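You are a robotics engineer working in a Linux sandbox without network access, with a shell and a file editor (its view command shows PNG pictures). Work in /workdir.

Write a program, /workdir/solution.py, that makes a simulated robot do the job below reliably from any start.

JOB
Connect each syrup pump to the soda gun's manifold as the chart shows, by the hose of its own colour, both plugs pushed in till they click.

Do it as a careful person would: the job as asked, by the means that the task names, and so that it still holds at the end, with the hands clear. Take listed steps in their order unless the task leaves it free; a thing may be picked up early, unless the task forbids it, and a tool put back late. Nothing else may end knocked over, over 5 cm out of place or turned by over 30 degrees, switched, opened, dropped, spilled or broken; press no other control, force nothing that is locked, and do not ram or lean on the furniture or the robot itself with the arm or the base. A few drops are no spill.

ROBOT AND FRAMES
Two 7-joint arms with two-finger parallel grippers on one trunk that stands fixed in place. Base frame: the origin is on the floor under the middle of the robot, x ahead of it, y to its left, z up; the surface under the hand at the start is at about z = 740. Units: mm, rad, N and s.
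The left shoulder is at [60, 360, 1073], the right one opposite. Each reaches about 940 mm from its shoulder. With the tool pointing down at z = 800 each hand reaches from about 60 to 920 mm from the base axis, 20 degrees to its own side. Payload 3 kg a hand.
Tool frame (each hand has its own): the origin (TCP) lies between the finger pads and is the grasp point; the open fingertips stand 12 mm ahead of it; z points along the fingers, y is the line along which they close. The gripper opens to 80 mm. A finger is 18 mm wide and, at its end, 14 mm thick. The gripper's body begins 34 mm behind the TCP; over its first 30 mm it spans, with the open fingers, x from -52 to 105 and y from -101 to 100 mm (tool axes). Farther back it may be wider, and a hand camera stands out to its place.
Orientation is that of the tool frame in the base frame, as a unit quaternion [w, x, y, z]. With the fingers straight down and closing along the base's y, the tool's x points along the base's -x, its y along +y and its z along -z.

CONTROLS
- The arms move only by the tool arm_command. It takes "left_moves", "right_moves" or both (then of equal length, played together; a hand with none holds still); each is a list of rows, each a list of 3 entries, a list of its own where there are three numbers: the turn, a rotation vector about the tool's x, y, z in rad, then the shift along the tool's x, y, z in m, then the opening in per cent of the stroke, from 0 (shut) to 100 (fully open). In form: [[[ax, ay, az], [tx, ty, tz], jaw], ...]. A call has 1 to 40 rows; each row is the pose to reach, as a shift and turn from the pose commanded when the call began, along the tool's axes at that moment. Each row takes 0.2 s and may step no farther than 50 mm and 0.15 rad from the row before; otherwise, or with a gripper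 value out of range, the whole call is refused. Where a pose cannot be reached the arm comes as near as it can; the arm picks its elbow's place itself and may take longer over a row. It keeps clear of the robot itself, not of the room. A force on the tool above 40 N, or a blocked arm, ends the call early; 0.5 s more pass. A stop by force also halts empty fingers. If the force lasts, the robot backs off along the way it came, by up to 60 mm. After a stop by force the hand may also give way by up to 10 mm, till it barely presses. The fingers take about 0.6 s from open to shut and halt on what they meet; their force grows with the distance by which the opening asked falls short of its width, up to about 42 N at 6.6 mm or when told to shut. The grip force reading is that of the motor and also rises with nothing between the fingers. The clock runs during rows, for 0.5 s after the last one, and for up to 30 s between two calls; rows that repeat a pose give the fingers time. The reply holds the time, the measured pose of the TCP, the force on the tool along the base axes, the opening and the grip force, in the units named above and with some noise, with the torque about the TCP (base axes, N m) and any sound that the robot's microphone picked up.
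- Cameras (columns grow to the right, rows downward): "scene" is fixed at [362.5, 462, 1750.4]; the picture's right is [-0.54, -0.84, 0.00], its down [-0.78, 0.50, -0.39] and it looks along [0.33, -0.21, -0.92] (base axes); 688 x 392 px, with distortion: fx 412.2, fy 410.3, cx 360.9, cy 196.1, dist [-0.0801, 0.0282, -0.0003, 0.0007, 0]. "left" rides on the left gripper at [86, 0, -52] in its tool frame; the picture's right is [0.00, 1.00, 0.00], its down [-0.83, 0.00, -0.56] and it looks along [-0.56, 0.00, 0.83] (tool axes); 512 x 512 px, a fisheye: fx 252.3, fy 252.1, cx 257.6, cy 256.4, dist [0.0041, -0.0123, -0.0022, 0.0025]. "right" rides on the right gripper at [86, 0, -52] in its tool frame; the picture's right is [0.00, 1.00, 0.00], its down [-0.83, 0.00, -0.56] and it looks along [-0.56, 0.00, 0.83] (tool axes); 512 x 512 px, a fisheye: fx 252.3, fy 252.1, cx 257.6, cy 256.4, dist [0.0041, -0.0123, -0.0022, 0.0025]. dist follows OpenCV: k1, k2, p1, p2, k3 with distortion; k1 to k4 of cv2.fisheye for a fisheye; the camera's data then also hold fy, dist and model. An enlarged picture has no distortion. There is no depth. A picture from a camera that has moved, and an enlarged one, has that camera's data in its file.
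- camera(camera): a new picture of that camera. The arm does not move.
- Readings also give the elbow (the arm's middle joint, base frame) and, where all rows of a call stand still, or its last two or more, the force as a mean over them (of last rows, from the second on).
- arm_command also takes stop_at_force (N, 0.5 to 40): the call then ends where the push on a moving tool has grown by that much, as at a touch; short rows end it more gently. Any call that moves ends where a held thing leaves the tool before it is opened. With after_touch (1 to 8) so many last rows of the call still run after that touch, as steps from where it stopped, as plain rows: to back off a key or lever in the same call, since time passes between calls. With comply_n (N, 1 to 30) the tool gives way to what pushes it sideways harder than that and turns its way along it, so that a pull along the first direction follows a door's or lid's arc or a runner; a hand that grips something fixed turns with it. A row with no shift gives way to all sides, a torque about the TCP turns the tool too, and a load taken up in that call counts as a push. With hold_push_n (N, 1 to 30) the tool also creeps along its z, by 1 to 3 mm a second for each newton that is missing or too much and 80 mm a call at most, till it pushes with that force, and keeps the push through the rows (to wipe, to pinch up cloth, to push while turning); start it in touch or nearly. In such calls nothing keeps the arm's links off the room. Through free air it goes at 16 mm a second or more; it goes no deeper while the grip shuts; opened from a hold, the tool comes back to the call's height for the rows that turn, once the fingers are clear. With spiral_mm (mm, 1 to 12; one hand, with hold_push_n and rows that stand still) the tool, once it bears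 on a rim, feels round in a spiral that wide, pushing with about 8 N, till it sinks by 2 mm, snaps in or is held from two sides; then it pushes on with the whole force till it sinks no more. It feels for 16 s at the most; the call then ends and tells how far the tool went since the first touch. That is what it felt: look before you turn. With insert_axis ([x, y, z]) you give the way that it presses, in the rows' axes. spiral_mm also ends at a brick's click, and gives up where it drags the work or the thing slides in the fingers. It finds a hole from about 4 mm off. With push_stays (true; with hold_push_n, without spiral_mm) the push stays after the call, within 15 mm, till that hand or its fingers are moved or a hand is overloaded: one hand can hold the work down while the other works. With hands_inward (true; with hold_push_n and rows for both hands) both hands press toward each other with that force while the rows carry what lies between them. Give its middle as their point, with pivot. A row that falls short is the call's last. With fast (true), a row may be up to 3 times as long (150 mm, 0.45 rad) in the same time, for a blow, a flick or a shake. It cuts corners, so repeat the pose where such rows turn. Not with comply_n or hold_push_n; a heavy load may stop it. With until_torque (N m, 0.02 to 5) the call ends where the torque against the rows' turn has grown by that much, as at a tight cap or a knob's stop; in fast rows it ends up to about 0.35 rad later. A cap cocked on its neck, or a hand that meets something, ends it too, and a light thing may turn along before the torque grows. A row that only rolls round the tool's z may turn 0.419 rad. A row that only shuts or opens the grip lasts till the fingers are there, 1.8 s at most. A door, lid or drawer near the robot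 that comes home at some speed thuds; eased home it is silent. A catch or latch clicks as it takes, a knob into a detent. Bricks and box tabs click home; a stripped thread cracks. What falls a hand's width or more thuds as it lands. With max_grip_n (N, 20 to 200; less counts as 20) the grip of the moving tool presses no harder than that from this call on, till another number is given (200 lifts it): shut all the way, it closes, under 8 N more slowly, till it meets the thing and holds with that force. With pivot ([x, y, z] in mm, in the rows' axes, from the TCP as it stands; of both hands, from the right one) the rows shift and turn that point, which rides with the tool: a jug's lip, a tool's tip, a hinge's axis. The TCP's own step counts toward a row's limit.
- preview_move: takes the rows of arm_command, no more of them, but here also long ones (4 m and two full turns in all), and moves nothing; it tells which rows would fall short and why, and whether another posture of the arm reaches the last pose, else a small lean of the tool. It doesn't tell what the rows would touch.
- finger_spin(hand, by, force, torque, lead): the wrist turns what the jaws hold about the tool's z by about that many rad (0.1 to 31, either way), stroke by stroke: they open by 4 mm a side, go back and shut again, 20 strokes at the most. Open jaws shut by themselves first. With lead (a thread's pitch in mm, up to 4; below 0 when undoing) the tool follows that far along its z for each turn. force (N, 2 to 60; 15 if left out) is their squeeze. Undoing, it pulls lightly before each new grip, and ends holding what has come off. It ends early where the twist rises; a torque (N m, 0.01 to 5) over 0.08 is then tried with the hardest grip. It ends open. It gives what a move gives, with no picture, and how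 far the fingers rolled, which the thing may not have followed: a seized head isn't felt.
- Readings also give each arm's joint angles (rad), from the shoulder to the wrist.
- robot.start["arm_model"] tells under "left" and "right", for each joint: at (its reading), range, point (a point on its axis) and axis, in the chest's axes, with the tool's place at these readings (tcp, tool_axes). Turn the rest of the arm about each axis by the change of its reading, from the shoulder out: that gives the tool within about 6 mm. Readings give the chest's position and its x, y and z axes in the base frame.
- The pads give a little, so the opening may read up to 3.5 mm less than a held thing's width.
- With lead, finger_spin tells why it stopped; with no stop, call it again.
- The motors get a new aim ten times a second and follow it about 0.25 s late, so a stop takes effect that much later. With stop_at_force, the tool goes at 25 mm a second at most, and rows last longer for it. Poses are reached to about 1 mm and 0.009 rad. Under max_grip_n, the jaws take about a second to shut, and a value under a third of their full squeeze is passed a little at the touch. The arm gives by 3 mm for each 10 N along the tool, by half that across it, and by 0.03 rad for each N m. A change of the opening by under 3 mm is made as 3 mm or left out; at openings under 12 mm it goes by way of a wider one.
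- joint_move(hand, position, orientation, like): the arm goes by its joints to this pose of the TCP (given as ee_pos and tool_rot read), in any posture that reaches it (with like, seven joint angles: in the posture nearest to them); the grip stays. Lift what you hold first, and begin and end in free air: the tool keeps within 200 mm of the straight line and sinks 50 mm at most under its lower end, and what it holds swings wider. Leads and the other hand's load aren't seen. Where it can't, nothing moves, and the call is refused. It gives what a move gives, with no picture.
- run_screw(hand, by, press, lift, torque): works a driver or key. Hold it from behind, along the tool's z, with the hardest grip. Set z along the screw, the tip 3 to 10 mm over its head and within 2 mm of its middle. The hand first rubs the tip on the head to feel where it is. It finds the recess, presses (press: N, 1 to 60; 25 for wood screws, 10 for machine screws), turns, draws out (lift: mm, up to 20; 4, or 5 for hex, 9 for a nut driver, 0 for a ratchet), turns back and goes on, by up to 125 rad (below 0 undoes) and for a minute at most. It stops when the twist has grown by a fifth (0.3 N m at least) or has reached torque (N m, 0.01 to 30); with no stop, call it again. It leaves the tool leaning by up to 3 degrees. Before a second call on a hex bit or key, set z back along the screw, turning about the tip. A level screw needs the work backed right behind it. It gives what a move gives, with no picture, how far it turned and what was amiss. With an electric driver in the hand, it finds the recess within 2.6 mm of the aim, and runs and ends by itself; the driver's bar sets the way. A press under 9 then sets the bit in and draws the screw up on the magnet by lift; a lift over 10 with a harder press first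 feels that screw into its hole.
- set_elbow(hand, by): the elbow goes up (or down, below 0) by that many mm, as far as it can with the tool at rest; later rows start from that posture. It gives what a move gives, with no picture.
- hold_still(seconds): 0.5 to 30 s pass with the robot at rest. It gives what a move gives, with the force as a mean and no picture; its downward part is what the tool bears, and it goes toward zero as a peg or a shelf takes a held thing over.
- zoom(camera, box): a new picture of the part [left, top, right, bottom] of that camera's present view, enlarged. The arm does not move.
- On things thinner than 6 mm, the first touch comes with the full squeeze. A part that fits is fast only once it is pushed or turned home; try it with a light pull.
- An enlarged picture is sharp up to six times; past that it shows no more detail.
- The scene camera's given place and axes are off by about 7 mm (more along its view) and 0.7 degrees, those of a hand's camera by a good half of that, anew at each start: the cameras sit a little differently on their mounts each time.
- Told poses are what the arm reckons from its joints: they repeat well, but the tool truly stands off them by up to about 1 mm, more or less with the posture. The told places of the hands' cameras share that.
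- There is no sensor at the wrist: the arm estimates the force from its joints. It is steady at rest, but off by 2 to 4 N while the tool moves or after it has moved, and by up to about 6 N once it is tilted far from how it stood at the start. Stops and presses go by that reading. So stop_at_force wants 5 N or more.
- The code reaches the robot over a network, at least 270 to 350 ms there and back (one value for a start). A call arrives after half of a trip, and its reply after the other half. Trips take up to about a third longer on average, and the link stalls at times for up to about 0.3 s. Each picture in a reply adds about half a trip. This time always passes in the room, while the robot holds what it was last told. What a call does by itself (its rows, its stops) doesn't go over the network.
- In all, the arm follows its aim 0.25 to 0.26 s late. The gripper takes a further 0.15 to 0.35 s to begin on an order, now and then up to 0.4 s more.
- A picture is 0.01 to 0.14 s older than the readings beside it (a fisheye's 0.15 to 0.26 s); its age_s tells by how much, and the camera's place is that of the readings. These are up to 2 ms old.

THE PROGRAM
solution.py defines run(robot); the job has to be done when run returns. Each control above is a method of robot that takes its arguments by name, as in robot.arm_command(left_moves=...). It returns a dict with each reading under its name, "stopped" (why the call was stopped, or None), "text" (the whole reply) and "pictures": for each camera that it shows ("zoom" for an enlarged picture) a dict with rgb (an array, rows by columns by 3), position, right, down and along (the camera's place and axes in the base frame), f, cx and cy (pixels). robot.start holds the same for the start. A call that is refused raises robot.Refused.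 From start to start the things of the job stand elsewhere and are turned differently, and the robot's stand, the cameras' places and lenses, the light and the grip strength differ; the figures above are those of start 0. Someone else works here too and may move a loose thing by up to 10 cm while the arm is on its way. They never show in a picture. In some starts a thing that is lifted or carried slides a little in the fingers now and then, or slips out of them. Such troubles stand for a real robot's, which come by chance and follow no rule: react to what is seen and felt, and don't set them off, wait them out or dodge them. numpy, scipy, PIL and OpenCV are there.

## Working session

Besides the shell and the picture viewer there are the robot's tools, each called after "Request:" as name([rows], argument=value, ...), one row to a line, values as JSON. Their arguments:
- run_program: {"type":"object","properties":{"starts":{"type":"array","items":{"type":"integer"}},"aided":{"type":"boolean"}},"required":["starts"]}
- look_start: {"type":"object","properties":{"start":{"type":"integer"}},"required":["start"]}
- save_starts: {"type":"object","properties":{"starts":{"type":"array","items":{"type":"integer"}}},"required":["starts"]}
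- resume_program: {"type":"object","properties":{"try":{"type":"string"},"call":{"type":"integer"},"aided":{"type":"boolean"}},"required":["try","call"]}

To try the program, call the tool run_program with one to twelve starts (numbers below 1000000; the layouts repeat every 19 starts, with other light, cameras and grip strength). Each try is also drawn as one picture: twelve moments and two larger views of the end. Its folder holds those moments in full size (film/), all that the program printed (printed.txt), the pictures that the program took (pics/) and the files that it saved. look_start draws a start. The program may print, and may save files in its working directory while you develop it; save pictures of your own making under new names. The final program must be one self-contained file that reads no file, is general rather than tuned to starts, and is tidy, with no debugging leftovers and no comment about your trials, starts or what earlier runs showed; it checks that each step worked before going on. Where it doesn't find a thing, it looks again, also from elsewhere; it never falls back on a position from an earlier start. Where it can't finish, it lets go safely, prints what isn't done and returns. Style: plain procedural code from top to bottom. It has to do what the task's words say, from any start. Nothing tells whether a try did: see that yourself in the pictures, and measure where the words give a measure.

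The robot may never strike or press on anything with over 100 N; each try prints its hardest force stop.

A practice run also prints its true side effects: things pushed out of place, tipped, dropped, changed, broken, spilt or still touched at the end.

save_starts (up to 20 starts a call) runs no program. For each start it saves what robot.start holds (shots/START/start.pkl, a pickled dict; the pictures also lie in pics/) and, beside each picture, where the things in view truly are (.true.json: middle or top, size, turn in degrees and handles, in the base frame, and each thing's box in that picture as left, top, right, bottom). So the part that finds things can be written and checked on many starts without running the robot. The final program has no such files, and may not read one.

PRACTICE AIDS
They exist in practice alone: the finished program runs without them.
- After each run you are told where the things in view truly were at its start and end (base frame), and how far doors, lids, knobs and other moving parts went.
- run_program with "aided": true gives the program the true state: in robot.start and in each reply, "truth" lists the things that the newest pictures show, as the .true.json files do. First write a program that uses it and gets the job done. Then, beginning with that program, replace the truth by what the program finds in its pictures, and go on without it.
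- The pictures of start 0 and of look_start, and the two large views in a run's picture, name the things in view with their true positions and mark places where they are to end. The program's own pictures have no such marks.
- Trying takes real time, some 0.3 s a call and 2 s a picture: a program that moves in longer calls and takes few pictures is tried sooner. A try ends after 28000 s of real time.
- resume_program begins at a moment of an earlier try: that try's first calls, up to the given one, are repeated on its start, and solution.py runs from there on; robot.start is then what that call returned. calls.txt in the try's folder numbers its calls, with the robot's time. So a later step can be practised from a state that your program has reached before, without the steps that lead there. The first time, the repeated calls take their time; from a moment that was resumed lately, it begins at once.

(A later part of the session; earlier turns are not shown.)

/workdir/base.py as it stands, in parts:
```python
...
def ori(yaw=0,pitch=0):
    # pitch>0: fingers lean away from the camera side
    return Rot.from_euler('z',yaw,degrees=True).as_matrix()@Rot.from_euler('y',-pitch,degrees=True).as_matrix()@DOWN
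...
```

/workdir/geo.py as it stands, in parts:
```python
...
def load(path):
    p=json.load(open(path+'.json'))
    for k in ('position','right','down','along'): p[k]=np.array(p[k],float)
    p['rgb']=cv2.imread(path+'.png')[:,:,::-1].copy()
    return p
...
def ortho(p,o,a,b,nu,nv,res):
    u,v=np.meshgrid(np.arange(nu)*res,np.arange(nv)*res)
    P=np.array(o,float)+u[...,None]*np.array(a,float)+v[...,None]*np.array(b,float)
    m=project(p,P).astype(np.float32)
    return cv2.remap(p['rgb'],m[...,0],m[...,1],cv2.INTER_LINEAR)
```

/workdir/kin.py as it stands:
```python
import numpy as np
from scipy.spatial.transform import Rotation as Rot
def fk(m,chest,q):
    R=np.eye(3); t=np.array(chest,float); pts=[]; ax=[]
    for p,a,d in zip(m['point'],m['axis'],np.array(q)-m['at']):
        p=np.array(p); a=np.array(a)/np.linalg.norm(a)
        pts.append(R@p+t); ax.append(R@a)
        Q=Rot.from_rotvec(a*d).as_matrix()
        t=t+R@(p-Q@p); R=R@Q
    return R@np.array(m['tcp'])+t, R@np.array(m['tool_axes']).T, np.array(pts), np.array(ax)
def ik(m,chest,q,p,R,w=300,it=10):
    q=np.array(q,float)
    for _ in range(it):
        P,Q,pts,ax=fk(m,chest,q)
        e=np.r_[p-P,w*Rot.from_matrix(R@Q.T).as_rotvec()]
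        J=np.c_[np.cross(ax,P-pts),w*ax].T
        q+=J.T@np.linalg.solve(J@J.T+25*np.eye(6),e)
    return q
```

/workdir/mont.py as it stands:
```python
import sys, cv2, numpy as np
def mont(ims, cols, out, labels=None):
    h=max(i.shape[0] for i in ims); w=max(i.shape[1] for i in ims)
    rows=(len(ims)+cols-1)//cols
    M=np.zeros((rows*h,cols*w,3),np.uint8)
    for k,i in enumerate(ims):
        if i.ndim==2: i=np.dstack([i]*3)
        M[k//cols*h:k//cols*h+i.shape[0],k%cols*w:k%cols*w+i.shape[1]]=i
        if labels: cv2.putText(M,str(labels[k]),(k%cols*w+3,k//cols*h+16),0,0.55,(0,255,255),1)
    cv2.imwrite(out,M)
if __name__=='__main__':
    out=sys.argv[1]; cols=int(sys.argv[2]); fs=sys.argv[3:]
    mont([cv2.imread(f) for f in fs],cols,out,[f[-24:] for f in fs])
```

View /workdir/v/d4a.png

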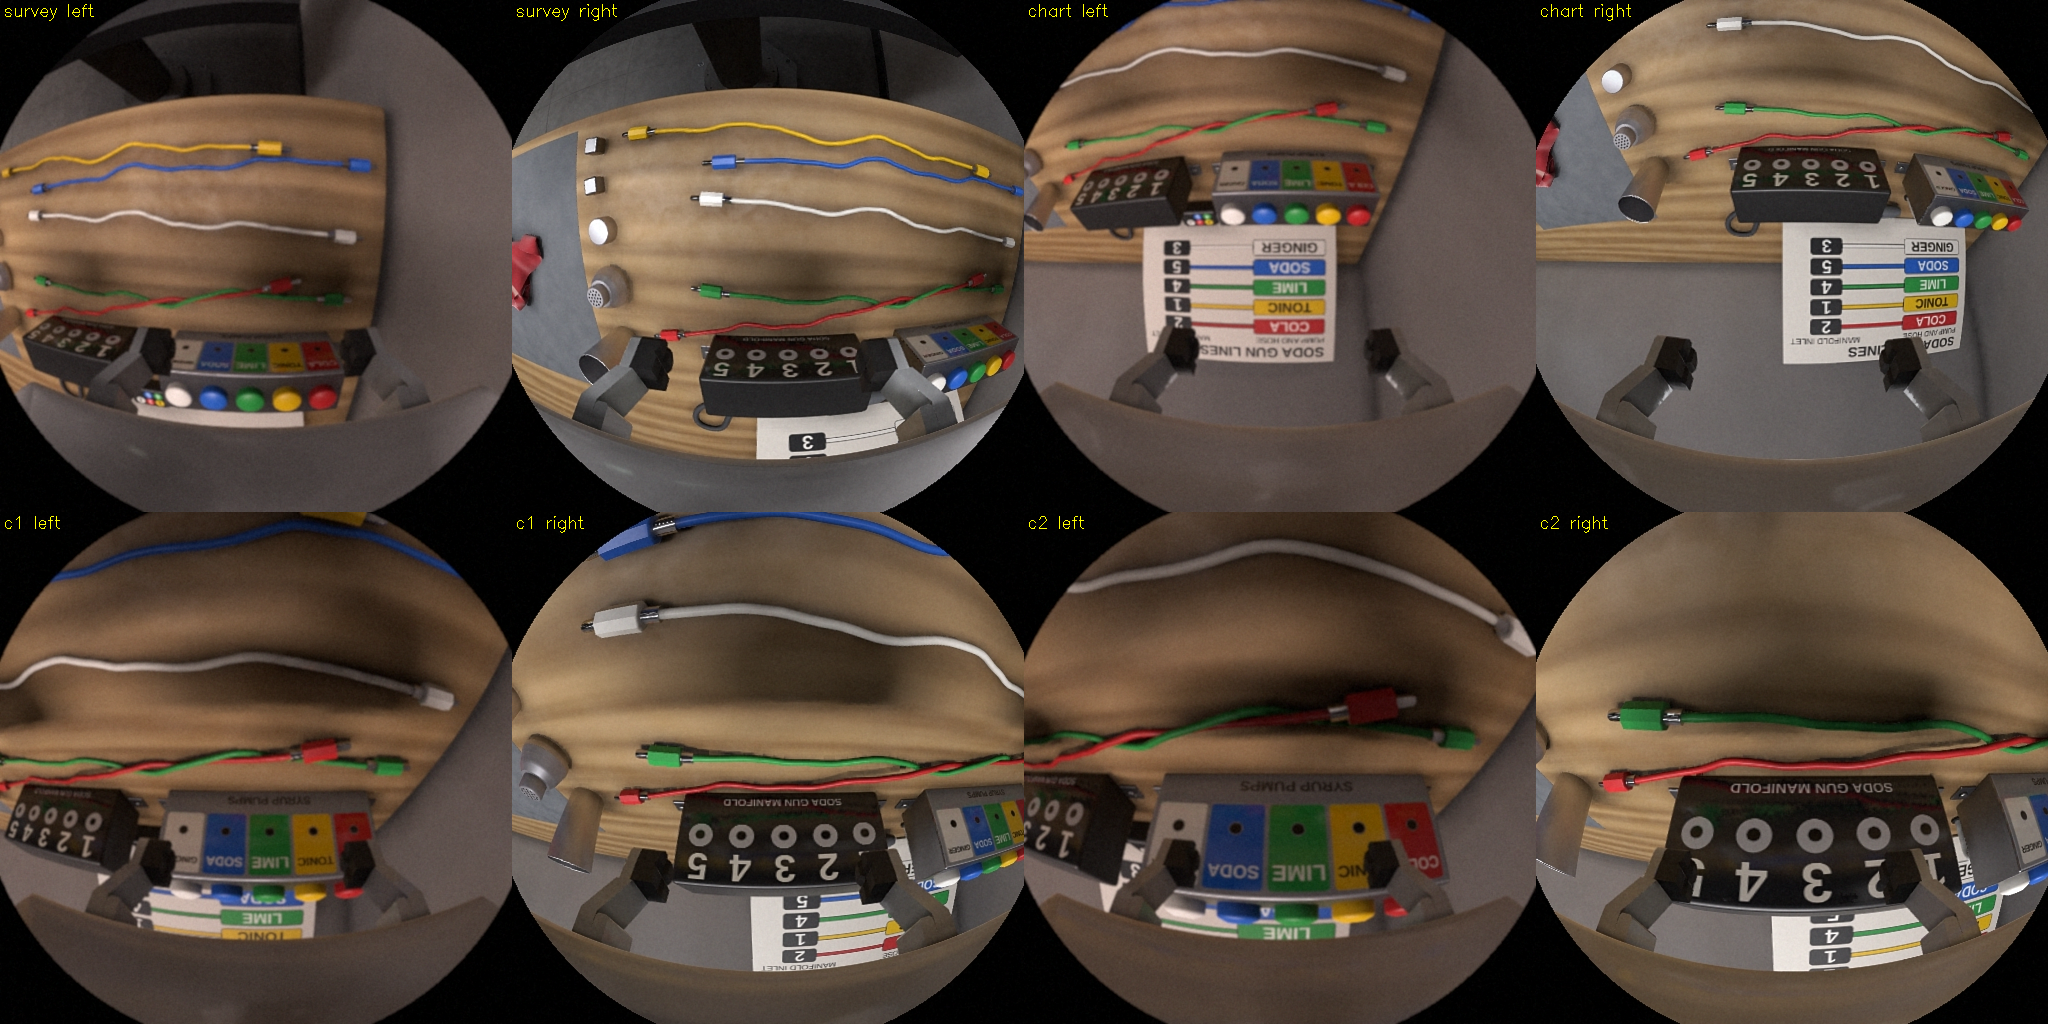

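View /workdir/v/d4b.png

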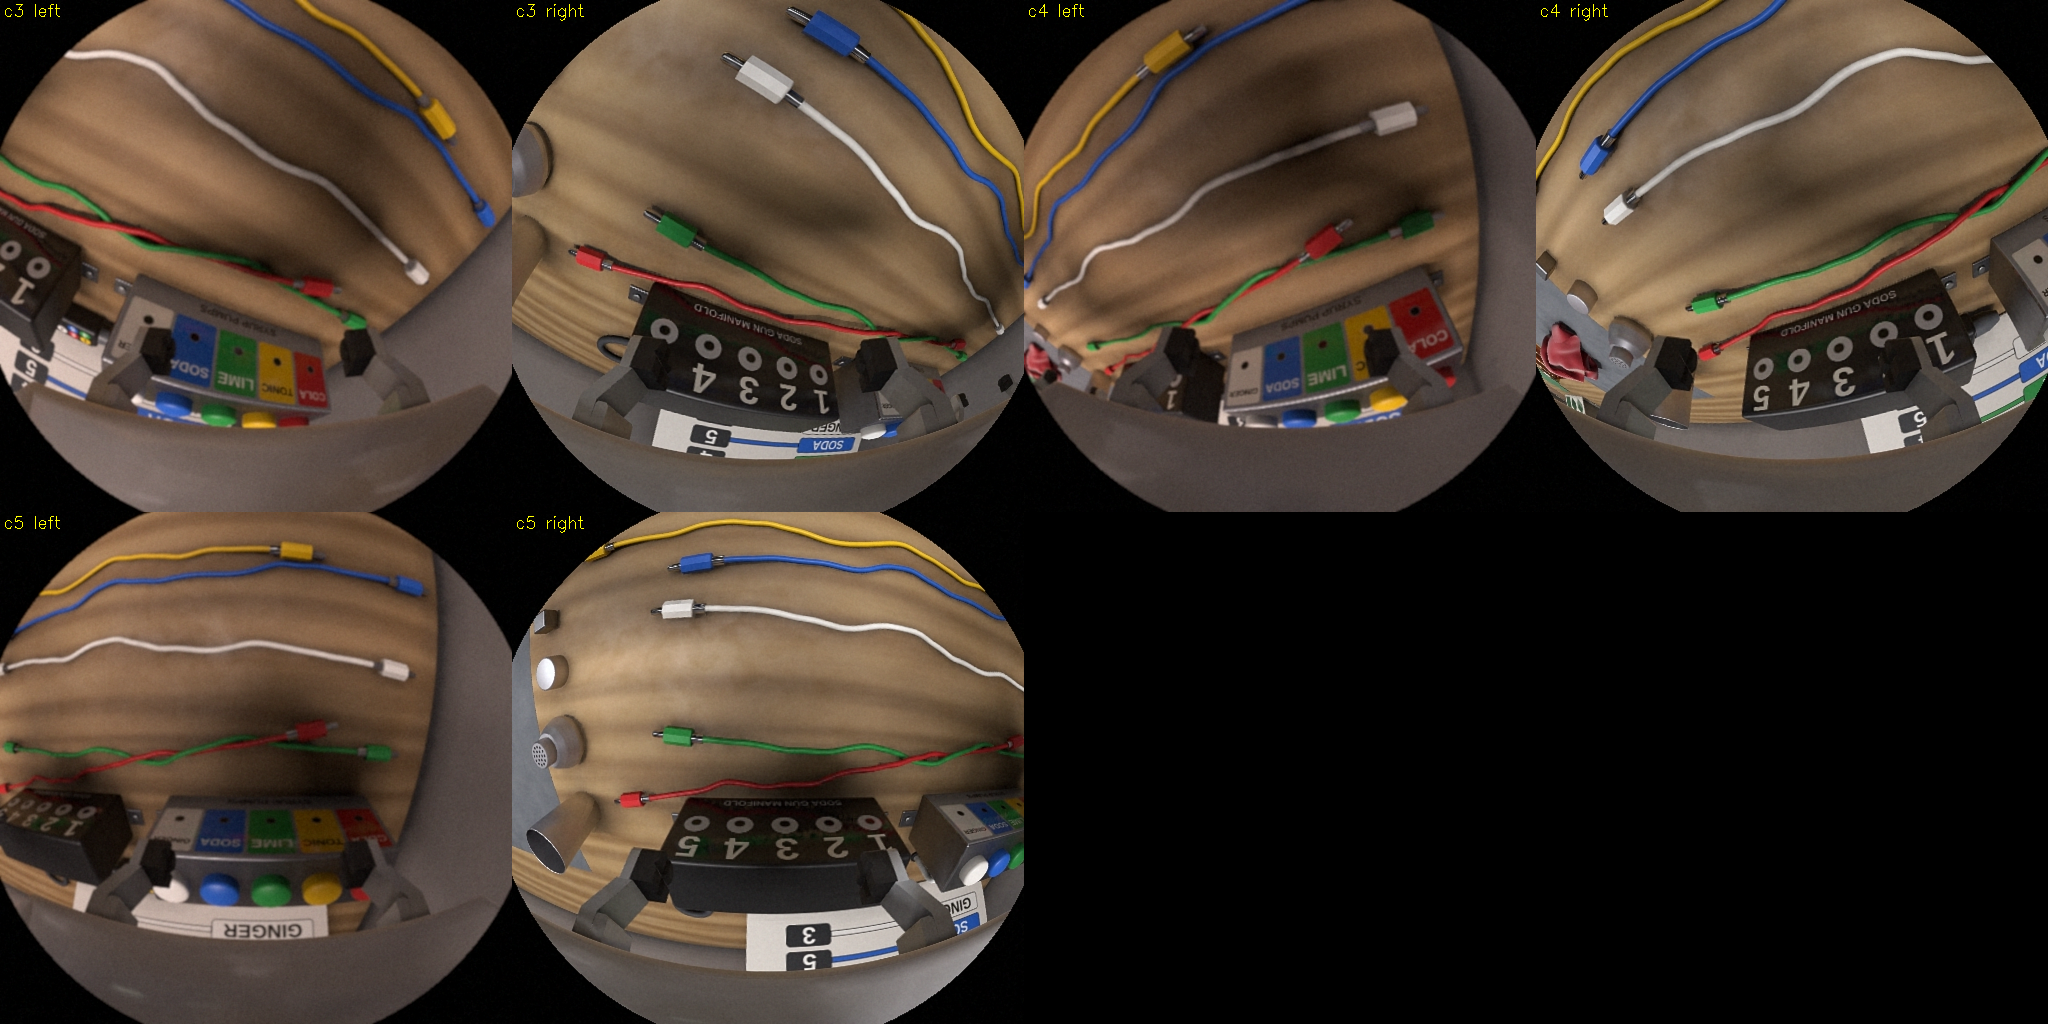

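```bash
cd /workdir; cat > t3.py <<'E'
import pickle,sys,cv2,numpy as np
from mont import mont
from geo import *
OFF={0:(0,0),1:(0,0),2:(-50,-50),3:(0,-50),4:(-100,0),5:(0,0),6:(-100,-50),7:(-50,50),8:(-100,-50),9:(-150,50),10:(-50,-50),11:(-100,0),12:(0,0),13:(0,-50),14:(-100,0),15:(-50,-50),16:(-100,50),17:(-50,0),18:(-50,-50)}
import os
ims=[];lab=[]
for s in range(19):
    o=np.array(OFF[s]+(0,))
    org=o+[800,620,745]
    f=f'runs/007_start{s}/out.pkl'
    if os.path.exists(f):
        out=pickle.load(open(f,'rb'))
        L=out[1][2]['pictures']['left'];R=out[2][2]['pictures']['right']
    else:
        st=pickle.load(open(f'shots/{s}/start.pkl','rb'))['pictures']; L=st['left'];R=st['right']
    for p in (L,R):
        for k in ('position','right','down','along'): p[k]=np.array(p[k],float)
    a=ortho(L,org,[0,-1,0],[-1,0,0],520,250,1.5); b=ortho(R,org,[0,-1,0],[-1,0,0],520,250,1.5)
    a[:,235:]=b[:,235:]
    ims.append(a[:,:,::-1].copy()); lab.append(s)
mont(ims,4,'v/a.png',lab)
E
python3 t3.py
```

```text
(no output)
```

View /workdir/v/a.png

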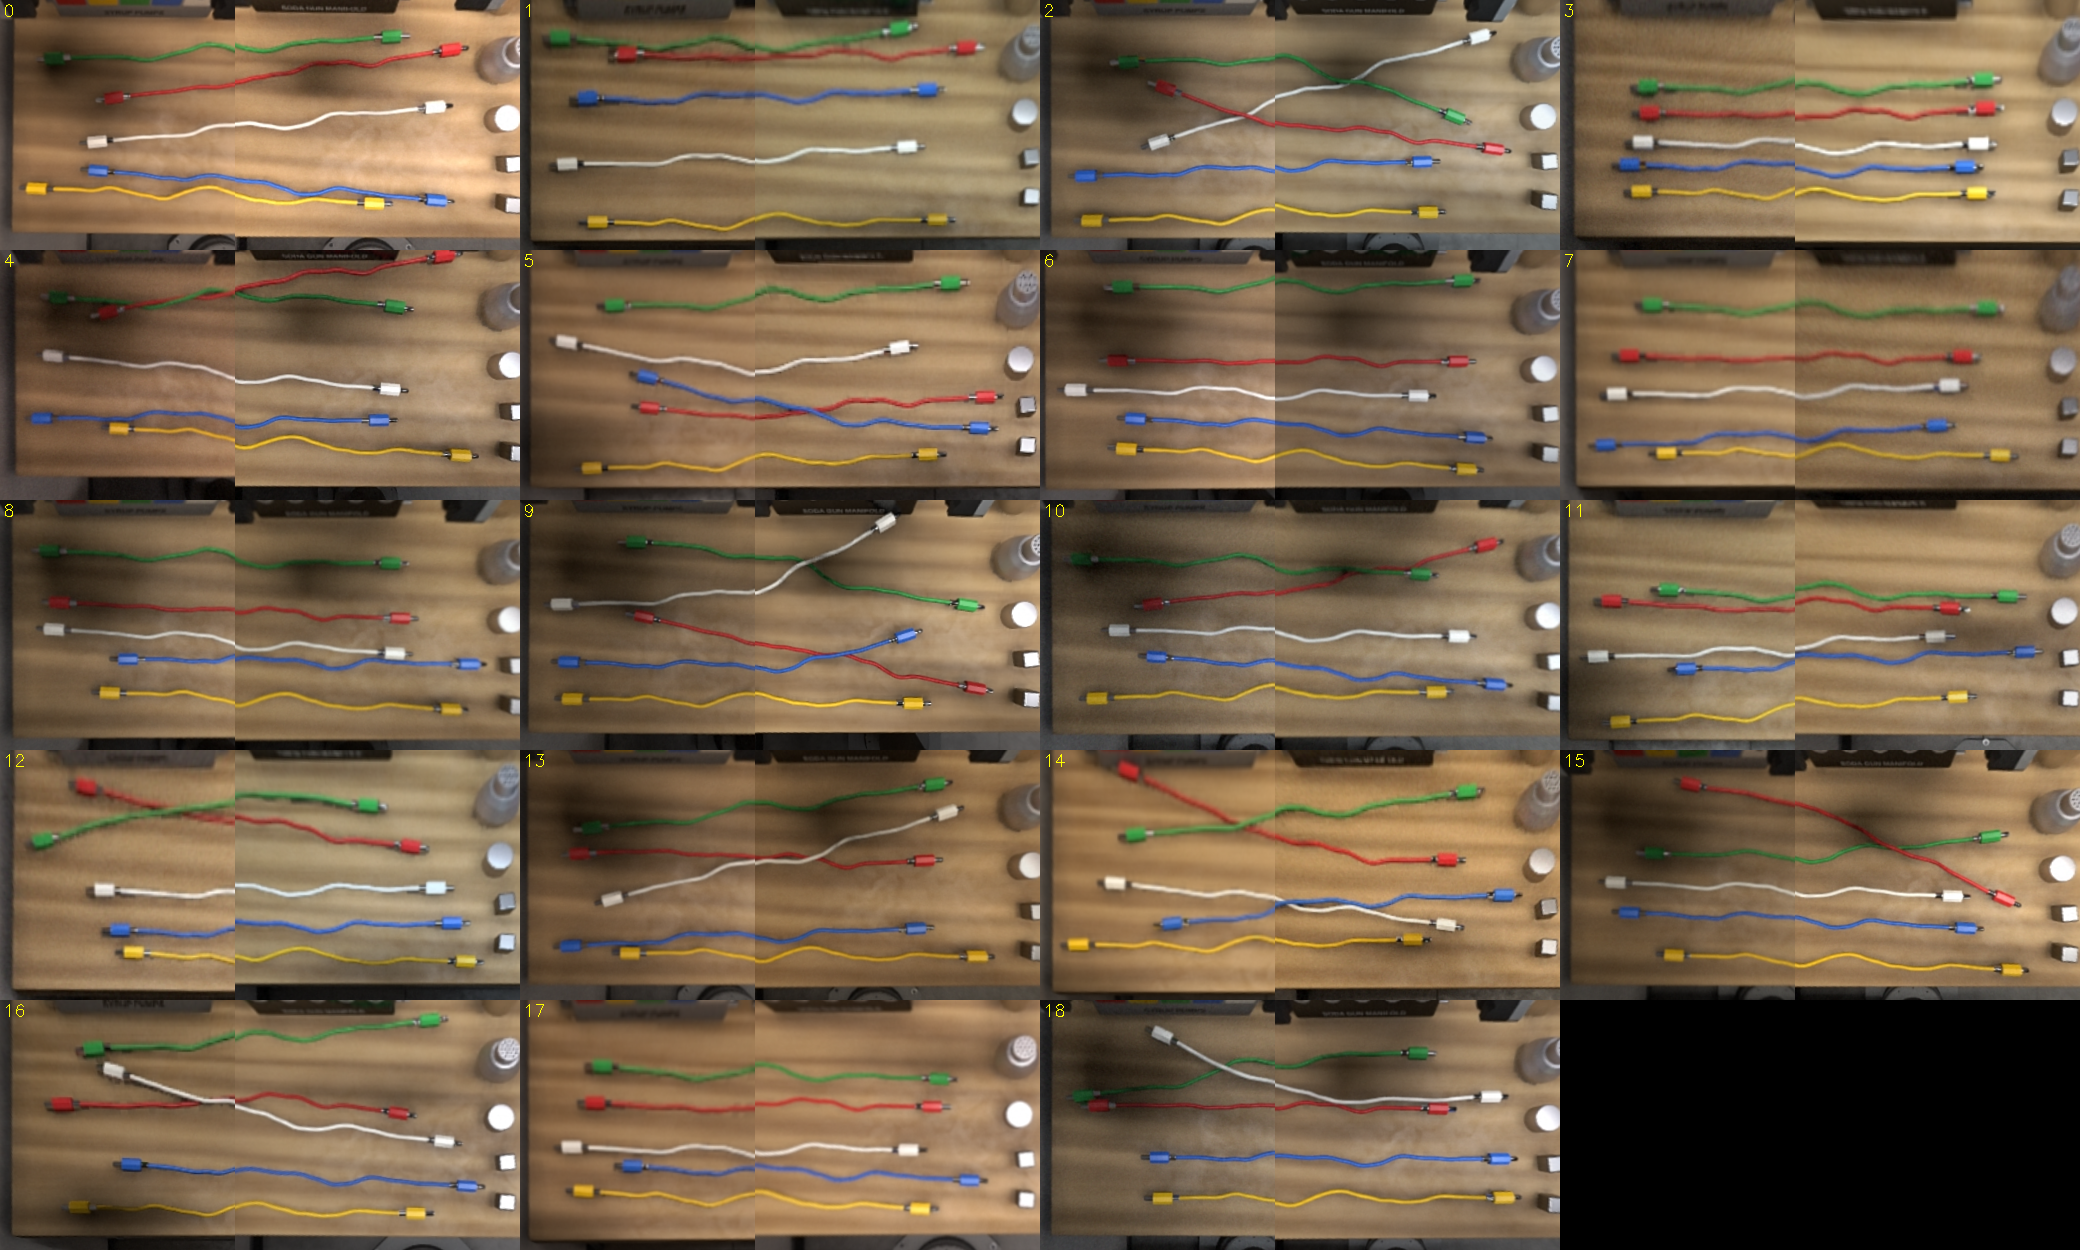

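```bash
cd /workdir; cat > t4.py <<'E'
import pickle,numpy as np
from kin import *
from base import ori
from scipy.optimize import least_squares
st=pickle.load(open('shots/0/start.pkl','rb'))
for h in ('left','right'):
    m=st['arm_model'][h]; print(h,{k:np.round(v,2).tolist() for k,v in m.items()})
chest=np.array(st['chest position'])
def best(h,p,R):
    m=st['arm_model'][h]; lo,hi=np.array(m['range']).T
    q0=np.clip(np.array(m['at']),lo+0.06,hi-0.06)
    def f(q):
        P,Q,_,_=fk(m,chest,q); return np.r_[P-p,300*Rot.from_matrix(R@Q.T).as_rotvec(),0.3*(q-q0)]
    r=least_squares(f,q0,bounds=(lo+0.02,hi-0.02))
    return np.linalg.norm(r.fun[:6]).round(1),r.x.round(2)
for y in (217,176,135,95,53):
  for pitch in (20,25):
    for roll in (0,10,20):
        R=Rot.from_euler('x',roll,degrees=True).as_matrix()@ori(0,pitch)
        print(y,pitch,roll,R[:,2].round(2),*best('right',np.array([765,y,797.]),R))
E
python3 t4.py; grep -n "right ->" runs/005_start3/printed.txt | cut -c1-220 | head -30
```

```text
2:right -> [767.   43.  795.9] got [763.3, 45.1, 797.6] [0.001, 0.986, 0.001, 0.165] F [-14.9, 0.6, 3.1] open 15.6 stop None t 43.6 [] [0.323, 1.134, 0.344, 1.115, -0.71, 0.724, -2.218]
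4:right -> [768.   43.  795.9] got [764.3, 45.1, 797.5] [0.001, 0.986, 0.001, 0.165] F [-15.2, 1.0, 2.8] open 15.6 stop None t 45.1 [] [0.323, 1.138, 0.346, 1.107, -0.709, 0.728, -2.222]
6:right -> [769.   43.  795.9] got [765.1, 45.0, 797.4] [0.002, 0.986, 0.001, 0.165] F [-16.0, 0.6, 1.9] open 15.6 stop None t 46.5 [] [0.325, 1.141, 0.346, 1.101, -0.709, 0.73, -2.225]
8:right -> [770.   43.  795.9] got [765.1, 45.0, 797.4] [0.002, 0.986, 0.001, 0.165] F [-19.3, -0.7, 2.9] open 15.6 stop None t 47.9 [] [0.325, 1.141, 0.346, 1.101, -0.709, 0.73, -2.224]
10:right -> [771.   43.  795.9] got [765.1, 45.0, 797.4] [0.002, 0.986, 0.001, 0.165] F [-22.6, -1.5, 3.5] open 15.6 stop None t 49.3 [] [0.325, 1.143, 0.346, 1.1, -0.709, 0.731, -2.225]
12:right -> [772.   43.  795.9] got [765.1, 45.0, 797.4] [0.001, 0.986, 0.001, 0.165] F [-22.4, -1.5, 3.5] open 15.6 stop None t 50.7 [] [0.325, 1.143, 0.346, 1.1, -0.709, 0.731, -2.225]
14:right -> [773.   43.  795.9] got [765.2, 45.1, 797.3] [0.002, 0.987, 0.0, 0.163] F [-26.6, -4.1, 4.6] open 15.6 stop None t 52.1 [] [0.326, 1.145, 0.346, 1.093, -0.707, 0.737, -2.227]
16:right -> [774.   43.  795.9] got [765.3, 45.1, 797.2] [0.003, 0.987, 0.0, 0.162] F [-29.2, -4.6, 4.0] open 15.6 stop None t 53.6 [] [0.326, 1.147, 0.347, 1.089, -0.705, 0.742, -2.231]
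18:right -> [775.   43.  795.9] got [765.5, 45.1, 797.1] [0.003, 0.987, 0.001, 0.161] F [-32.3, -5.4, 4.5] open 15.6 stop None t 55.0 [] [0.326, 1.15, 0.349, 1.086, -0.702, 0.745, -2.236]
20:right -> [776.   43.  795.9] got [765.6, 45.1, 797.1] [0.003, 0.987, 0.001, 0.16] F [-35.6, -6.0, 5.4] open 15.6 stop None t 56.4 [] [0.326, 1.152, 0.351, 1.08, -0.7, 0.75, -2.239]
22:right -> [762.  45. 797.] got [765.5, 45.0, 796.9] [0.0, 0.986, 0.001, 0.167] F [10.1, 6.7, -6.3] open 15.6 stop None t 57.9 [] [0.323, 1.138, 0.342, 1.11, -0.712, 0.719, -2.22]
24:right -> [760.  45. 797.] got [764.2, 45.0, 796.7] [0.0, 0.986, 0.001, 0.168] F [13.0, 6.7, -6.1] open 15.6 stop None t 59.4 [] [0.323, 1.133, 0.34, 1.119, -0.714, 0.714, -2.215]
26:right -> [758.  45. 797.] got [762.2, 44.9, 796.6] [-0.001, 0.986, 0.003, 0.169] F [13.9, 6.0, -6.8] open 15.6 stop None t 60.9 [] [0.321, 1.124, 0.34, 1.138, -0.719, 0.703, -2.208]
28:right -> [757.  45. 797.] got [758.3, 44.8, 796.8] [0.0, 0.986, 0.001, 0.168] F [5.2, 3.4, -4.6] open 15.6 stop None t 62.3 [] [0.321, 1.114, 0.339, 1.157, -0.721, 0.7, -2.197]
30:right -> [756.  45. 797.] got [757.6, 44.9, 796.7] [0.0, 0.986, 0.002, 0.168] F [5.2, 3.8, -4.7] open 15.6 stop None t 63.7 [] [0.321, 1.11, 0.339, 1.162, -0.723, 0.698, -2.196]
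32:right -> [755.  45. 797.] got [756.7, 44.9, 796.7] [0.0, 0.986, 0.002, 0.168] F [5.6, 3.5, -4.9] open 15.6 stop None t 65.1 [] [0.319, 1.107, 0.339, 1.168, -0.723, 0.695, -2.194]
34:right -> [754.  45. 797.] got [754.9, 44.9, 796.9] [0.0, 0.986, 0.001, 0.167] F [2.1, 1.8, -3.9] open 15.6 stop None t 66.6 [] [0.319, 1.101, 0.337, 1.178, -0.724, 0.693, -2.189]
36:right -> [753.  45. 797.] got [753.8, 45.0, 797.0] [0.0, 0.986, 0.001, 0.167] F [1.9, 2.4, -4.1] open 15.6 stop None t 68.0 [] [0.319, 1.098, 0.337, 1.183, -0.724, 0.691, -2.187]
38:right -> [752.  45. 797.] got [753.1, 44.9, 797.9] [0.0, 0.986, 0.001, 0.168] F [0.5, 1.8, -2.4] open 15.6 stop None t 69.5 [] [0.319, 1.093, 0.335, 1.192, -0.728, 0.688, -2.182]
40:right -> [750.  45. 797.] got [750.7, 44.9, 798.6] [0.0, 0.986, 0.001, 0.168] F [0.3, 2.2, -1.8] open 15.6 stop None t 70.8 [] [0.319, 1.084, 0.335, 1.206, -0.73, 0.682, -2.176]
42:right -> [748.  45. 797.] got [748.7, 45.2, 798.3] [0.0, 0.986, 0.001, 0.168] F [1.2, 1.3, -1.7] open 15.6 stop None t 72.3 [] [0.319, 1.079, 0.333, 1.218, -0.731, 0.679, -2.169]Traceback (most recent call last):
  File "/workdir/t4.py", line 7, in <module>
    m=st['arm_model'][h]; print(h,{k:np.round(v,2).tolist() for k,v in m.items()})
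                                     ~~~~~~~~^^^^^
    return _wrapfunc(a, 'round', decimals=decimals, out=out)
    return _wrapit(obj, method, *args, **kwds)
    result = getattr(arr, method)(*args, **kwds)
numpy._core._exceptions._UFuncOutputCastingError: Cannot cast ufunc 'multiply' output from dtype('float64') to dtype('bool') with casting rule 'same_kind'
```

```bash
cd /workdir; sed -i 's/print(h,{k:np.round(v,2).tolist() for k,v in m.items()})/print(h,m)/' t4.py; python3 t4.py
```

```text
left {'at': [-0.15603, -0.66846, -0.03875, 2.5405, -0.02583, 1.2692, -0.17907], 'range': [[-2.86234, 2.86234], [-1.72788, 1.72788], [-2.86234, 2.86234], [0.10472, 3.03687], [-2.86234, 2.86234], [-0.57596, 3.12414], [-3.64774, 2.07694]], 'point': [[60.0, 360.0, 0.0], [60.0, 360.0, 0.0], [-133.5, 329.6, 248.0], [-70.1, 342.8, 299.1], [314.5, 414.4, 263.8], [314.5, 414.4, 263.8], [401.1, 430.2, 156.8]], 'axis': [[0.0, 0.0, -1.0], [-0.1554, 0.9878, 0.0], [0.6123, 0.0963, -0.7847], [-0.1853, 0.9824, -0.024], [-0.9396, -0.17, 0.297], [-0.1778, 0.9841, 0.0007], [0.0001, -0.0007, 1.0]], 'slides': [False, False, False, False, False, False, False], 'tcp': [401.1, 430.2, 56.8], 'tool_axes': [[-1.0, 0.0004, 0.0001], [0.0004, 1.0, 0.0007], [-0.0001, 0.0007, -1.0]]}
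right {'at': [0.47316, 0.25883, 0.08587, 1.8607, -0.02548, 1.02364, 0.57002], 'range': [[-2.86234, 2.86234], [-1.72788, 1.72788], [-2.86234, 2.86234], [0.10472, 3.03687], [-2.86234, 2.86234], [-0.57596, 3.12414], [-3.64774, 2.07694]], 'point': [[60.0, -360.0, 0.0], [60.0, -360.0, 0.0], [132.0, -323.1, 305.5], [199.5, -280.6, 284.4], [512.9, -82.5, 154.9], [512.9, -82.5, 154.9], [586.9, -35.0, 47.9]], 'axis': [[0.0, 0.0, 1.0], [-0.4557, 0.8901, 0.0], [0.2278, 0.1166, 0.9667], [-0.5278, 0.8491, 0.022], [0.719, 0.4605, -0.5206], [-0.5392, 0.8422, 0.0003], [-0.0005, 0.0, -1.0]], 'slides': [False, False, False, False, False, False, False], 'tcp': [586.9, -35.0, -52.1], 'tool_axes': [[-1.0, 0.0006, 0.0005], [0.0006, 1.0, 0.0], [-0.0005, 0.0, -1.0]]}
217 20 0 [ 0.34  0.   -0.94] 53.5 [ 0.79  1.47 -0.25  0.47  0.    0.88  0.79]
217 20 10 [ 0.34  0.16 -0.93] 39.4 [ 0.73  1.48 -0.11  0.47  0.    0.77  0.77]
217 20 20 [ 0.34  0.32 -0.88] 27.7 [0.67 1.5  0.04 0.47 0.   0.65 0.72]
217 25 0 [ 0.42  0.   -0.91] 46.0 [ 0.81  1.49 -0.32  0.47  0.    0.82  0.83]
217 25 10 [ 0.42  0.16 -0.89] 32.7 [ 0.76  1.5  -0.19  0.47  0.    0.71  0.82]
217 25 20 [ 0.42  0.31 -0.85] 22.0 [ 0.7   1.52 -0.04  0.47  0.    0.59  0.79]
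176 20 0 [ 0.34  0.   -0.94] 29.8 [ 0.75  1.47 -0.24  0.47  0.    0.91  0.76]
176 20 10 [ 0.34  0.16 -0.93] 15.9 [ 0.69  1.48 -0.1   0.47  0.    0.8   0.73]
176 20 20 [ 0.34  0.32 -0.88] 4.3 [0.62 1.5  0.07 0.47 0.   0.68 0.67]
176 25 0 [ 0.42  0.   -0.91] 21.8 [ 0.78  1.49 -0.31  0.47  0.    0.85  0.8 ]
176 25 10 [ 0.42  0.16 -0.89] 8.7 [ 0.72  1.5  -0.17  0.47  0.    0.73  0.78]
176 25 20 [ 0.42  0.31 -0.85] 0.0 [ 0.64  1.44  0.02  0.62 -0.04  0.53  0.75]
135 20 0 [ 0.34  0.   -0.94] 7.2 [ 0.71  1.47 -0.23  0.47 -0.    0.93  0.72]
135 20 10 [ 0.34  0.16 -0.93] 0.0 [ 0.62  1.33 -0.01  0.75 -0.09  0.69  0.71]
135 20 20 [ 0.34  0.32 -0.88] 0.0 [0.55 1.26 0.09 0.93 0.   0.48 0.62]
135 25 0 [ 0.42  0.   -0.91] 0.0 [ 0.7   1.41 -0.14  0.59 -0.19  0.81  0.81]
135 25 10 [ 0.42  0.16 -0.89] 0.0 [ 0.66  1.27 -0.07  0.88 -0.13  0.54  0.79]
135 25 20 [ 0.42  0.31 -0.85] 0.0 [ 0.59  1.23  0.03  1.01 -0.02  0.35  0.69]
95 20 0 [ 0.34  0.   -0.94] 0.0 [ 0.64  1.24 -0.08  0.88 -0.18  0.75  0.74]
95 20 10 [ 0.34  0.16 -0.93] 0.0 [ 0.58  1.17 -0.01  1.04 -0.09  0.54  0.68]
95 20 20 [ 0.34  0.32 -0.88] 0.0 [0.49 1.15 0.12 1.14 0.02 0.38 0.56]
95 25 0 [ 0.42  0.   -0.91] 0.0 [ 0.68  1.2  -0.14  0.99 -0.22  0.61  0.81]
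95 25 10 [ 0.42  0.16 -0.89] 0.0 [ 0.62  1.15 -0.07  1.12 -0.12  0.42  0.75]
95 25 20 [ 0.42  0.31 -0.85] 0.0 [ 0.53  1.13  0.06  1.2  -0.01  0.26  0.63]
53 20 0 [ 0.34  0.   -0.94] 0.0 [ 0.61  1.11 -0.09  1.12 -0.19  0.62  0.72]
53 20 10 [ 0.34  0.16 -0.93] 0.0 [ 0.53  1.07  0.    1.23 -0.08  0.45  0.62]
53 20 20 [ 0.34  0.32 -0.88] 0.0 [0.41 1.07 0.15 1.3  0.03 0.31 0.49]
53 25 0 [ 0.42  0.   -0.91] 0.0 [ 0.65  1.09 -0.15  1.2  -0.22  0.5   0.79]
53 25 10 [ 0.42  0.16 -0.89] 0.0 [ 0.58  1.06 -0.07  1.29 -0.11  0.33  0.69]
53 25 20 [ 0.42  0.31 -0.85] 0.0 [ 0.46  1.06  0.09  1.35 -0.    0.19  0.56]
```

```bash
cd /workdir; cat > t5.py <<'E'
import pickle,numpy as np,sys
from kin import *
from base import ori
from scipy.spatial.transform import Slerp
from scipy.optimize import least_squares
st=pickle.load(open('shots/0/start.pkl','rb'))
chest=np.array(st['chest position']); m=st['arm_model']['left']; lo,hi=np.array(m['range']).T
def near(p,R,q0):
    def f(q):
        P,Q,_,_=fk(m,chest,q); return np.r_[P-p,300*Rot.from_matrix(R@Q.T).as_rotvec(),0.3*(q-q0)]
    return least_squares(f,q0,bounds=(lo+0.02,hi-0.02),xtol=1e-12,ftol=1e-12).x
def go(q,p,R):
    P,Q,_,_=fk(m,chest,q); S=Slerp([0,1],Rot.from_matrix([Q,R])); ey=-1e9; mar=9;j6=9
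    for t in np.linspace(0,1,12)[1:]:
        q=ik(m,chest,q,P+(p-P)*t,S(t).as_matrix(),it=4); pts=fk(m,chest,q)[2]; ey=max(ey,pts[3][1]); mar=min(mar,(q-lo).min(),(hi-q).min()); j6=min(j6,abs(q[5]))
    return q,ey,mar,j6,np.linalg.norm(fk(m,chest,q)[0]-p)
like=np.array(eval(sys.argv[1]))
for o in ((0,-50),(0,0),(-100,-50),(-150,50)):
    o=np.array(o+(0,)); print(o,'wall',613+o[1])
    q0=near(o+[590,400,980],ori(0,-15),like); print(' home',q0.round(2),fk(m,chest,q0)[2][3].round())
    for name,seq in dict(L1=[((660,565,755),90,20),((700,505,850),0,20),((765,505,797),0,20)],L2=[((460,565,755),90,20),((700,334,850),0,20),((765,334,797),0,20)],L3=[((460,430,755),120,20),((765,505,797),0,20)],
        R1=[((590,110,980),0,-15),((660,-72,755),-90,20),((765,53,797),0,20)],R2=[((590,110,980),0,-15),((460,-72,755),-90,20),((765,217,797),0,20)],K=[((750,500,756),0,20),((500,500,756),0,20)],F=[((600,400,900),-90,0),((750,450,756),-180,-35),((750,50,756),-180,-35)]).items():
        q=q0;res=[]
        for p,y,pt in seq:
            q,ey,mar,j6,e=go(q,o+p,ori(y,pt)); res.append('[ey %d mar %.2f j6 %.2f e %.0f]'%(ey,mar,j6,e))
        print('  ',name,*res,q.round(1))
E
python3 t5.py "[0.5,0.2,0.6,2.0,0,1.2,0]"
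```

```text
[  0 -50   0] wall 563
 home [-0.05  0.2   0.07  2.02 -0.01  1.19  0.03] [ 202.  361. 1367.]
   L1 [ey 369 mar 0.45 j6 0.44 e 0] [ey 455 mar 0.55 j6 0.17 e 0] [ey 458 mar 0.79 j6 0.22 e 0] [-0.4  0.8  0.3  1.8 -0.5  0.3  0.1]
   L2 [ey 377 mar 0.01 j6 0.08 e 0] [ey 384 mar 0.07 j6 0.08 e 0] [ey 384 mar 0.82 j6 0.25 e 0] [-0.2  0.8  0.2  1.8 -0.6  0.3  0.6]
   L3 [ey 360 mar -0.48 j6 0.44 e 0] [ey 486 mar -0.35 j6 0.18 e 0] [-0.6  0.9  0.4  1.7 -0.7  0.3  0.3]
   R1 [ey 355 mar 1.02 j6 1.19 e 0] [ey 283 mar 0.57 j6 0.60 e 0] [ey 243 mar 0.60 j6 0.38 e 0] [ 0.6  1.  -0.2  1.3 -0.1  0.5  0.6]
   R2 [ey 355 mar 1.02 j6 1.19 e 0] [ey 286 mar 0.73 j6 0.15 e 0] [ey 258 mar 0.65 j6 0.07 e 0] [ 0.4  0.8 -0.2  1.7  0.1  0.3  0.3]
   K [ey 413 mar 0.72 j6 0.14 e 0] [ey 439 mar 0.21 j6 0.01 e 0] [-0.4  0.5  0.2  2.7 -0.1 -0.4 -0.2]
   F [ey 372 mar 0.78 j6 0.66 e 0] [ey 382 mar 0.25 j6 0.01 e 0] [ey 339 mar 0.25 j6 0.02 e 0] [ 0.7  1.1 -0.3  1.4 -0.7  0.2 -1.9]
[0 0 0] wall 613
 home [-0.1   0.2   0.03  2.01 -0.03  1.19 -0.06] [ 202.  372. 1367.]
   L1 [ey 382 mar 0.56 j6 0.42 e 0] [ey 477 mar 0.67 j6 0.17 e 0] [ey 480 mar 0.81 j6 0.24 e 0] [-0.5  0.8  0.3  1.7 -0.4  0.3  0. ]
   L2 [ey 390 mar 0.25 j6 0.03 e 0] [ey 406 mar 0.31 j6 0.02 e 0] [ey 408 mar 0.80 j6 0.23 e 0] [-0.2  0.8  0.3  1.8 -0.6  0.3  0.5]
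   L3 [ey 370 mar -0.38 j6 0.39 e 0] [ey 511 mar -0.26 j6 0.17 e 0] [-0.7  0.9  0.5  1.7 -0.7  0.3  0.2]
   R1 [ey 366 mar 1.02 j6 1.19 e 0] [ey 300 mar 0.65 j6 0.53 e 0] [ey 271 mar 0.68 j6 0.31 e 0] [ 0.6  0.9 -0.2  1.5  0.   0.4  0.5]
   R2 [ey 366 mar 1.02 j6 1.19 e 0] [ey 302 mar 0.67 j6 0.09 e 0] [ey 281 mar 0.60 j6 0.03 e 0] [ 0.4  0.8 -0.2  1.7  0.1  0.3  0.1]
   K [ey 436 mar 0.74 j6 0.17 e 0] [ey 480 mar 0.26 j6 0.02 e 0] [-0.6  0.5  0.3  2.6 -0.  -0.3 -0.4]
   F [ey 384 mar 0.79 j6 0.66 e 0] [ey 424 mar 0.31 j6 0.04 e 0] [ey 388 mar 0.27 j6 0.03 e 0] [ 0.7  1.  -0.4  1.6 -0.5  0.  -2.1]
[-100  -50    0] wall 563
 home [-0.04 -0.08  0.06  2.38  0.01  1.11  0.01] [ 116.  357. 1395.]
   L1 [ey 380 mar 0.21 j6 0.26 e 0] [ey 462 mar 0.29 j6 0.02 e 0] [ey 472 mar 0.65 j6 0.07 e 0] [-0.6  0.6  0.3  2.1 -0.7  0.1  0.4]
   L2 [ey 427 mar -0.70 j6 0.21 e 0] [ey 416 mar -0.60 j6 0.09 e 0] [ey 389 mar 0.69 j6 0.12 e 0] [-0.2  0.6  0.2  2.1 -1.   0.1  0.9]
   L3 [ey 371 mar -0.86 j6 0.39 e 0] [ey 498 mar -0.73 j6 0.07 e 0] [-0.7  0.7  0.4  2.1 -1.   0.2  0.6]
   R1 [ey 353 mar 0.67 j6 1.11 e 0] [ey 296 mar 0.77 j6 0.35 e 0] [ey 245 mar 0.74 j6 0.16 e 0] [ 0.8  0.8 -0.3  1.8  0.   0.3  0.6]
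   R2 [ey 353 mar 0.67 j6 1.11 e 0] [ey 298 mar 0.55 j6 0.02 e 0] [ey 241 mar 0.47 j6 0.01 e 0] [ 0.6  0.6 -0.3  2.1  0.1  0.1  0.3]
   K [ey 419 mar 0.51 j6 0.02 e 0] [ey 461 mar -0.01 j6 0.12 e 0] [-0.5  0.5  0.2  2.9 -0.1 -0.6 -0.3]
   F [ey 358 mar 0.44 j6 0.56 e 0] [ey 362 mar -0.17 j6 0.02 e 0] [ey 233 mar -0.13 j6 0.05 e 0] [ 1.   0.9 -0.6  1.9 -0.5 -0.  -1.8]
[-150   50    0] wall 663
 home [-0.15 -0.2  -0.06  2.51 -0.07  1.09 -0.16] [  76.  368. 1399.]
   L1 [ey 413 mar 0.42 j6 0.13 e 0] [ey 519 mar 0.50 j6 0.00 e 0] [ey 535 mar 0.61 j6 0.08 e 0] [-0.9  0.6  0.4  2.2 -0.8  0.1  0.2]
   L2 [ey 482 mar -0.73 j6 0.11 e 0] [ey 469 mar -0.66 j6 0.02 e 0] [ey 417 mar 0.50 j6 0.03 e 0] [-0.3  0.5  0.1  2.3 -0.9 -0.   0.7]
   L3 [ey 434 mar -0.91 j6 0.34 e 0] [ey 551 mar -0.78 j6 0.01 e 0] [-1.   0.7  0.5  2.2 -1.   0.1  0.3]
   R1 [ey 364 mar 0.50 j6 1.09 e 0] [ey 325 mar 0.62 j6 0.14 e 0] [ey 281 mar 0.54 j6 0.01 e 0] [ 0.9  0.7 -0.4  2.1  0.5  0.1  0.2]
   R2 [ey 364 mar 0.50 j6 1.09 e 0] [ey 327 mar 0.33 j6 0.03 e 0] [ey 303 mar 0.28 j6 0.03 e 0] [ 0.5  0.5 -0.2  2.3  0.7 -0.  -0.4]
   K [ey 479 mar 0.49 j6 0.00 e 0] [ey 564 mar 0.10 j6 0.12 e 0] [-1.3  0.5  0.6  2.9  0.  -0.5 -0.9]
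   F [ey 379 mar 0.32 j6 0.53 e 0] [ey 411 mar -0.07 j6 0.05 e 0] [ey 383 mar -0.08 j6 0.33 e 0] [ 1.   0.8 -0.4  2.2  0.3 -0.3 -2.7]
```

```bash
cd /workdir; cat > t6.py <<'E'
import pickle,numpy as np,sys
from kin import *
from base import ori
from scipy.spatial.transform import Slerp
from scipy.optimize import least_squares
st=pickle.load(open('shots/0/start.pkl','rb'))
chest=np.array(st['chest position']); m=st['arm_model']['left']; lo,hi=np.array(m['range']).T
def posture(p,R,ey):
    q0=np.array([0,0.4,0,2.1,0,0.7,0.])
    def f(q):
        P,Q,pts,_=fk(m,chest,q); return np.r_[P-p,300*Rot.from_matrix(R@Q.T).as_rotvec(),0.3*(q-q0),0.05*(pts[3][1]-ey)]
    return least_squares(f,q0).x
def go(q,p,R):
    P,Q,_,_=fk(m,chest,q); S=Slerp([0,1],Rot.from_matrix([Q,R])); qs=[]
    for t in np.linspace(0,1,9)[1:]:
        q=ik(m,chest,q,P+(p-P)*t,S(t).as_matrix(),it=3); qs.append(q)
    return qs
for o in ((0,-50),(-100,-50),(-150,50)):
    o=np.array(o+(0,)); print(o,'wall',613+o[1])
    for name,seq in dict(L1=[((660,565,755),90,20),((700,505,850),0,20),((765,505,797),0,20)],L2=[((470,565,755),90,20),((700,505,850),0,20),((765,505,797),0,20)],L3=[((470,430,755),100,20),((765,334,797),0,20)],
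        R1=[((660,-72,755),-90,20),((765,53,797),0,20)],R2=[((470,-72,755),-90,20),((765,217,797),0,20)],R3=[((470,150,755),-90,20),((765,217,797),0,20)],K=[((750,500,756),0,20),((600,500,756),0,20)]).items():
      line=''
      for ey in (150,200,250,300,350):
        p,y,pt=seq[0]; qs=[posture(o+p+[0,0,60],ori(y,pt),ey)]
        for p,y,pt in seq: qs+=go(qs[-1],o+p,ori(y,pt))
        qs=np.array(qs); mar=np.minimum(qs-lo,hi-qs).min(0); E=[fk(m,chest,q)[2][3][1] for q in qs]
        line+=' | %d..%d j%d %.2f'%(min(E),max(E),mar.argmin()+1,mar.min())
      print('  ',name,line)
E
python3 t6.py
```

```text
[  0 -50   0] wall 563
   L1  | 151..207 j2 0.29 | 200..323 j2 0.60 | 250..393 j6 0.72 | 299..433 j7 0.66 | 349..462 j7 0.41
   L2  | 150..266 j4 0.49 | 200..354 j4 0.45 | 249..417 j4 0.41 | 299..455 j4 0.39 | 334..475 j7 0.16
   L3  | 146..287 j4 0.44 | 191..327 j7 0.41 | 229..354 j7 0.14 | 268..375 j7 -0.11 | 337..407 j7 -0.43
   R1  | 119..150 j2 0.52 | 147..200 j2 0.64 | 191..249 j2 0.57 | 269..299 j2 0.37 | 321..363 j2 -0.03
   R2  | 131..151 j2 0.69 | 184..205 j6 0.70 | 230..252 j6 0.66 | 278..312 j6 0.74 | 332..396 j2 0.57
   R3  | 103..150 j2 0.48 | 129..200 j2 0.59 | 157..250 j4 0.60 | 178..300 j4 0.56 | 200..350 j4 0.51
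   K  | 91..162 j2 0.08 | 171..207 j2 0.50 | 250..256 j2 0.69 | 300..349 j6 0.62 | 350..417 j6 0.42
[-100  -50    0] wall 563
   L1  | 150..264 j2 0.62 | 200..380 j6 0.57 | 250..425 j6 0.54 | 299..451 j6 0.55 | 344..468 j7 0.30
   L2  | 146..185 j4 0.24 | 199..258 j4 0.21 | 250..434 j1 -0.79 | 296..476 j1 -1.04 | 296..479 j7 -0.13
   L3  | 150..293 j4 0.15 | 197..331 j4 0.11 | 225..355 j7 0.07 | 241..365 j3 -0.37 | 252..369 j7 -0.42
   R1  | 91..150 j2 0.72 | 118..200 j6 0.78 | 156..250 j6 0.74 | 220..299 j2 0.66 | 326..349 j2 0.42
   R2  | 122..151 j6 0.75 | 179..213 j6 0.50 | 216..251 j6 0.48 | 270..346 j6 0.67 | 330..442 j2 0.62
   R3  | 77..150 j4 0.39 | 96..200 j4 0.39 | 146..251 j4 0.39 | 300..378 j6 -0.27 | 172..351 j4 0.26
   K  | 125..154 j2 0.54 | 191..200 j4 0.58 | 250..255 j4 0.62 | 300..324 j4 0.67 | 350..506 j6 0.11
[-150   50    0] wall 663
   L1  | 150..181 j2 0.37 | 200..289 j2 0.66 | 250..425 j6 0.53 | 300..491 j6 0.48 | 349..520 j6 0.48
   L2  | 134..177 j4 0.28 | 223..297 j6 -1.04 | 208..250 j3 -1.47 | 368..414 j1 -0.60 | 350..497 j4 0.19
   L3  | 133..158 j3 -2.60 | 200..378 j1 -3.52 | 249..410 j1 -0.53 | 258..432 j7 -0.11 | 206..350 j6 0.16
   R1  | 99..150 j2 0.85 | 126..200 j6 0.71 | 146..250 j6 0.59 | 175..300 j6 0.55 | 217..349 j6 0.55
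   R2  | 121..218 j7 -0.15 | 155..210 j4 0.54 | 214..290 j7 -1.00 | 272..419 j7 -2.49 | 337..498 j7 -2.38
   R3  | 129..208 j6 -0.48 | 164..240 j6 -0.35 | 203..281 j6 -0.23 | 259..351 j6 -0.06 | 310..390 j4 0.13
   K  | 123..158 j2 0.31 | 189..206 j4 0.51 | 250..253 j4 0.53 | 300..314 j4 0.56 | 350..375 j4 0.59
```

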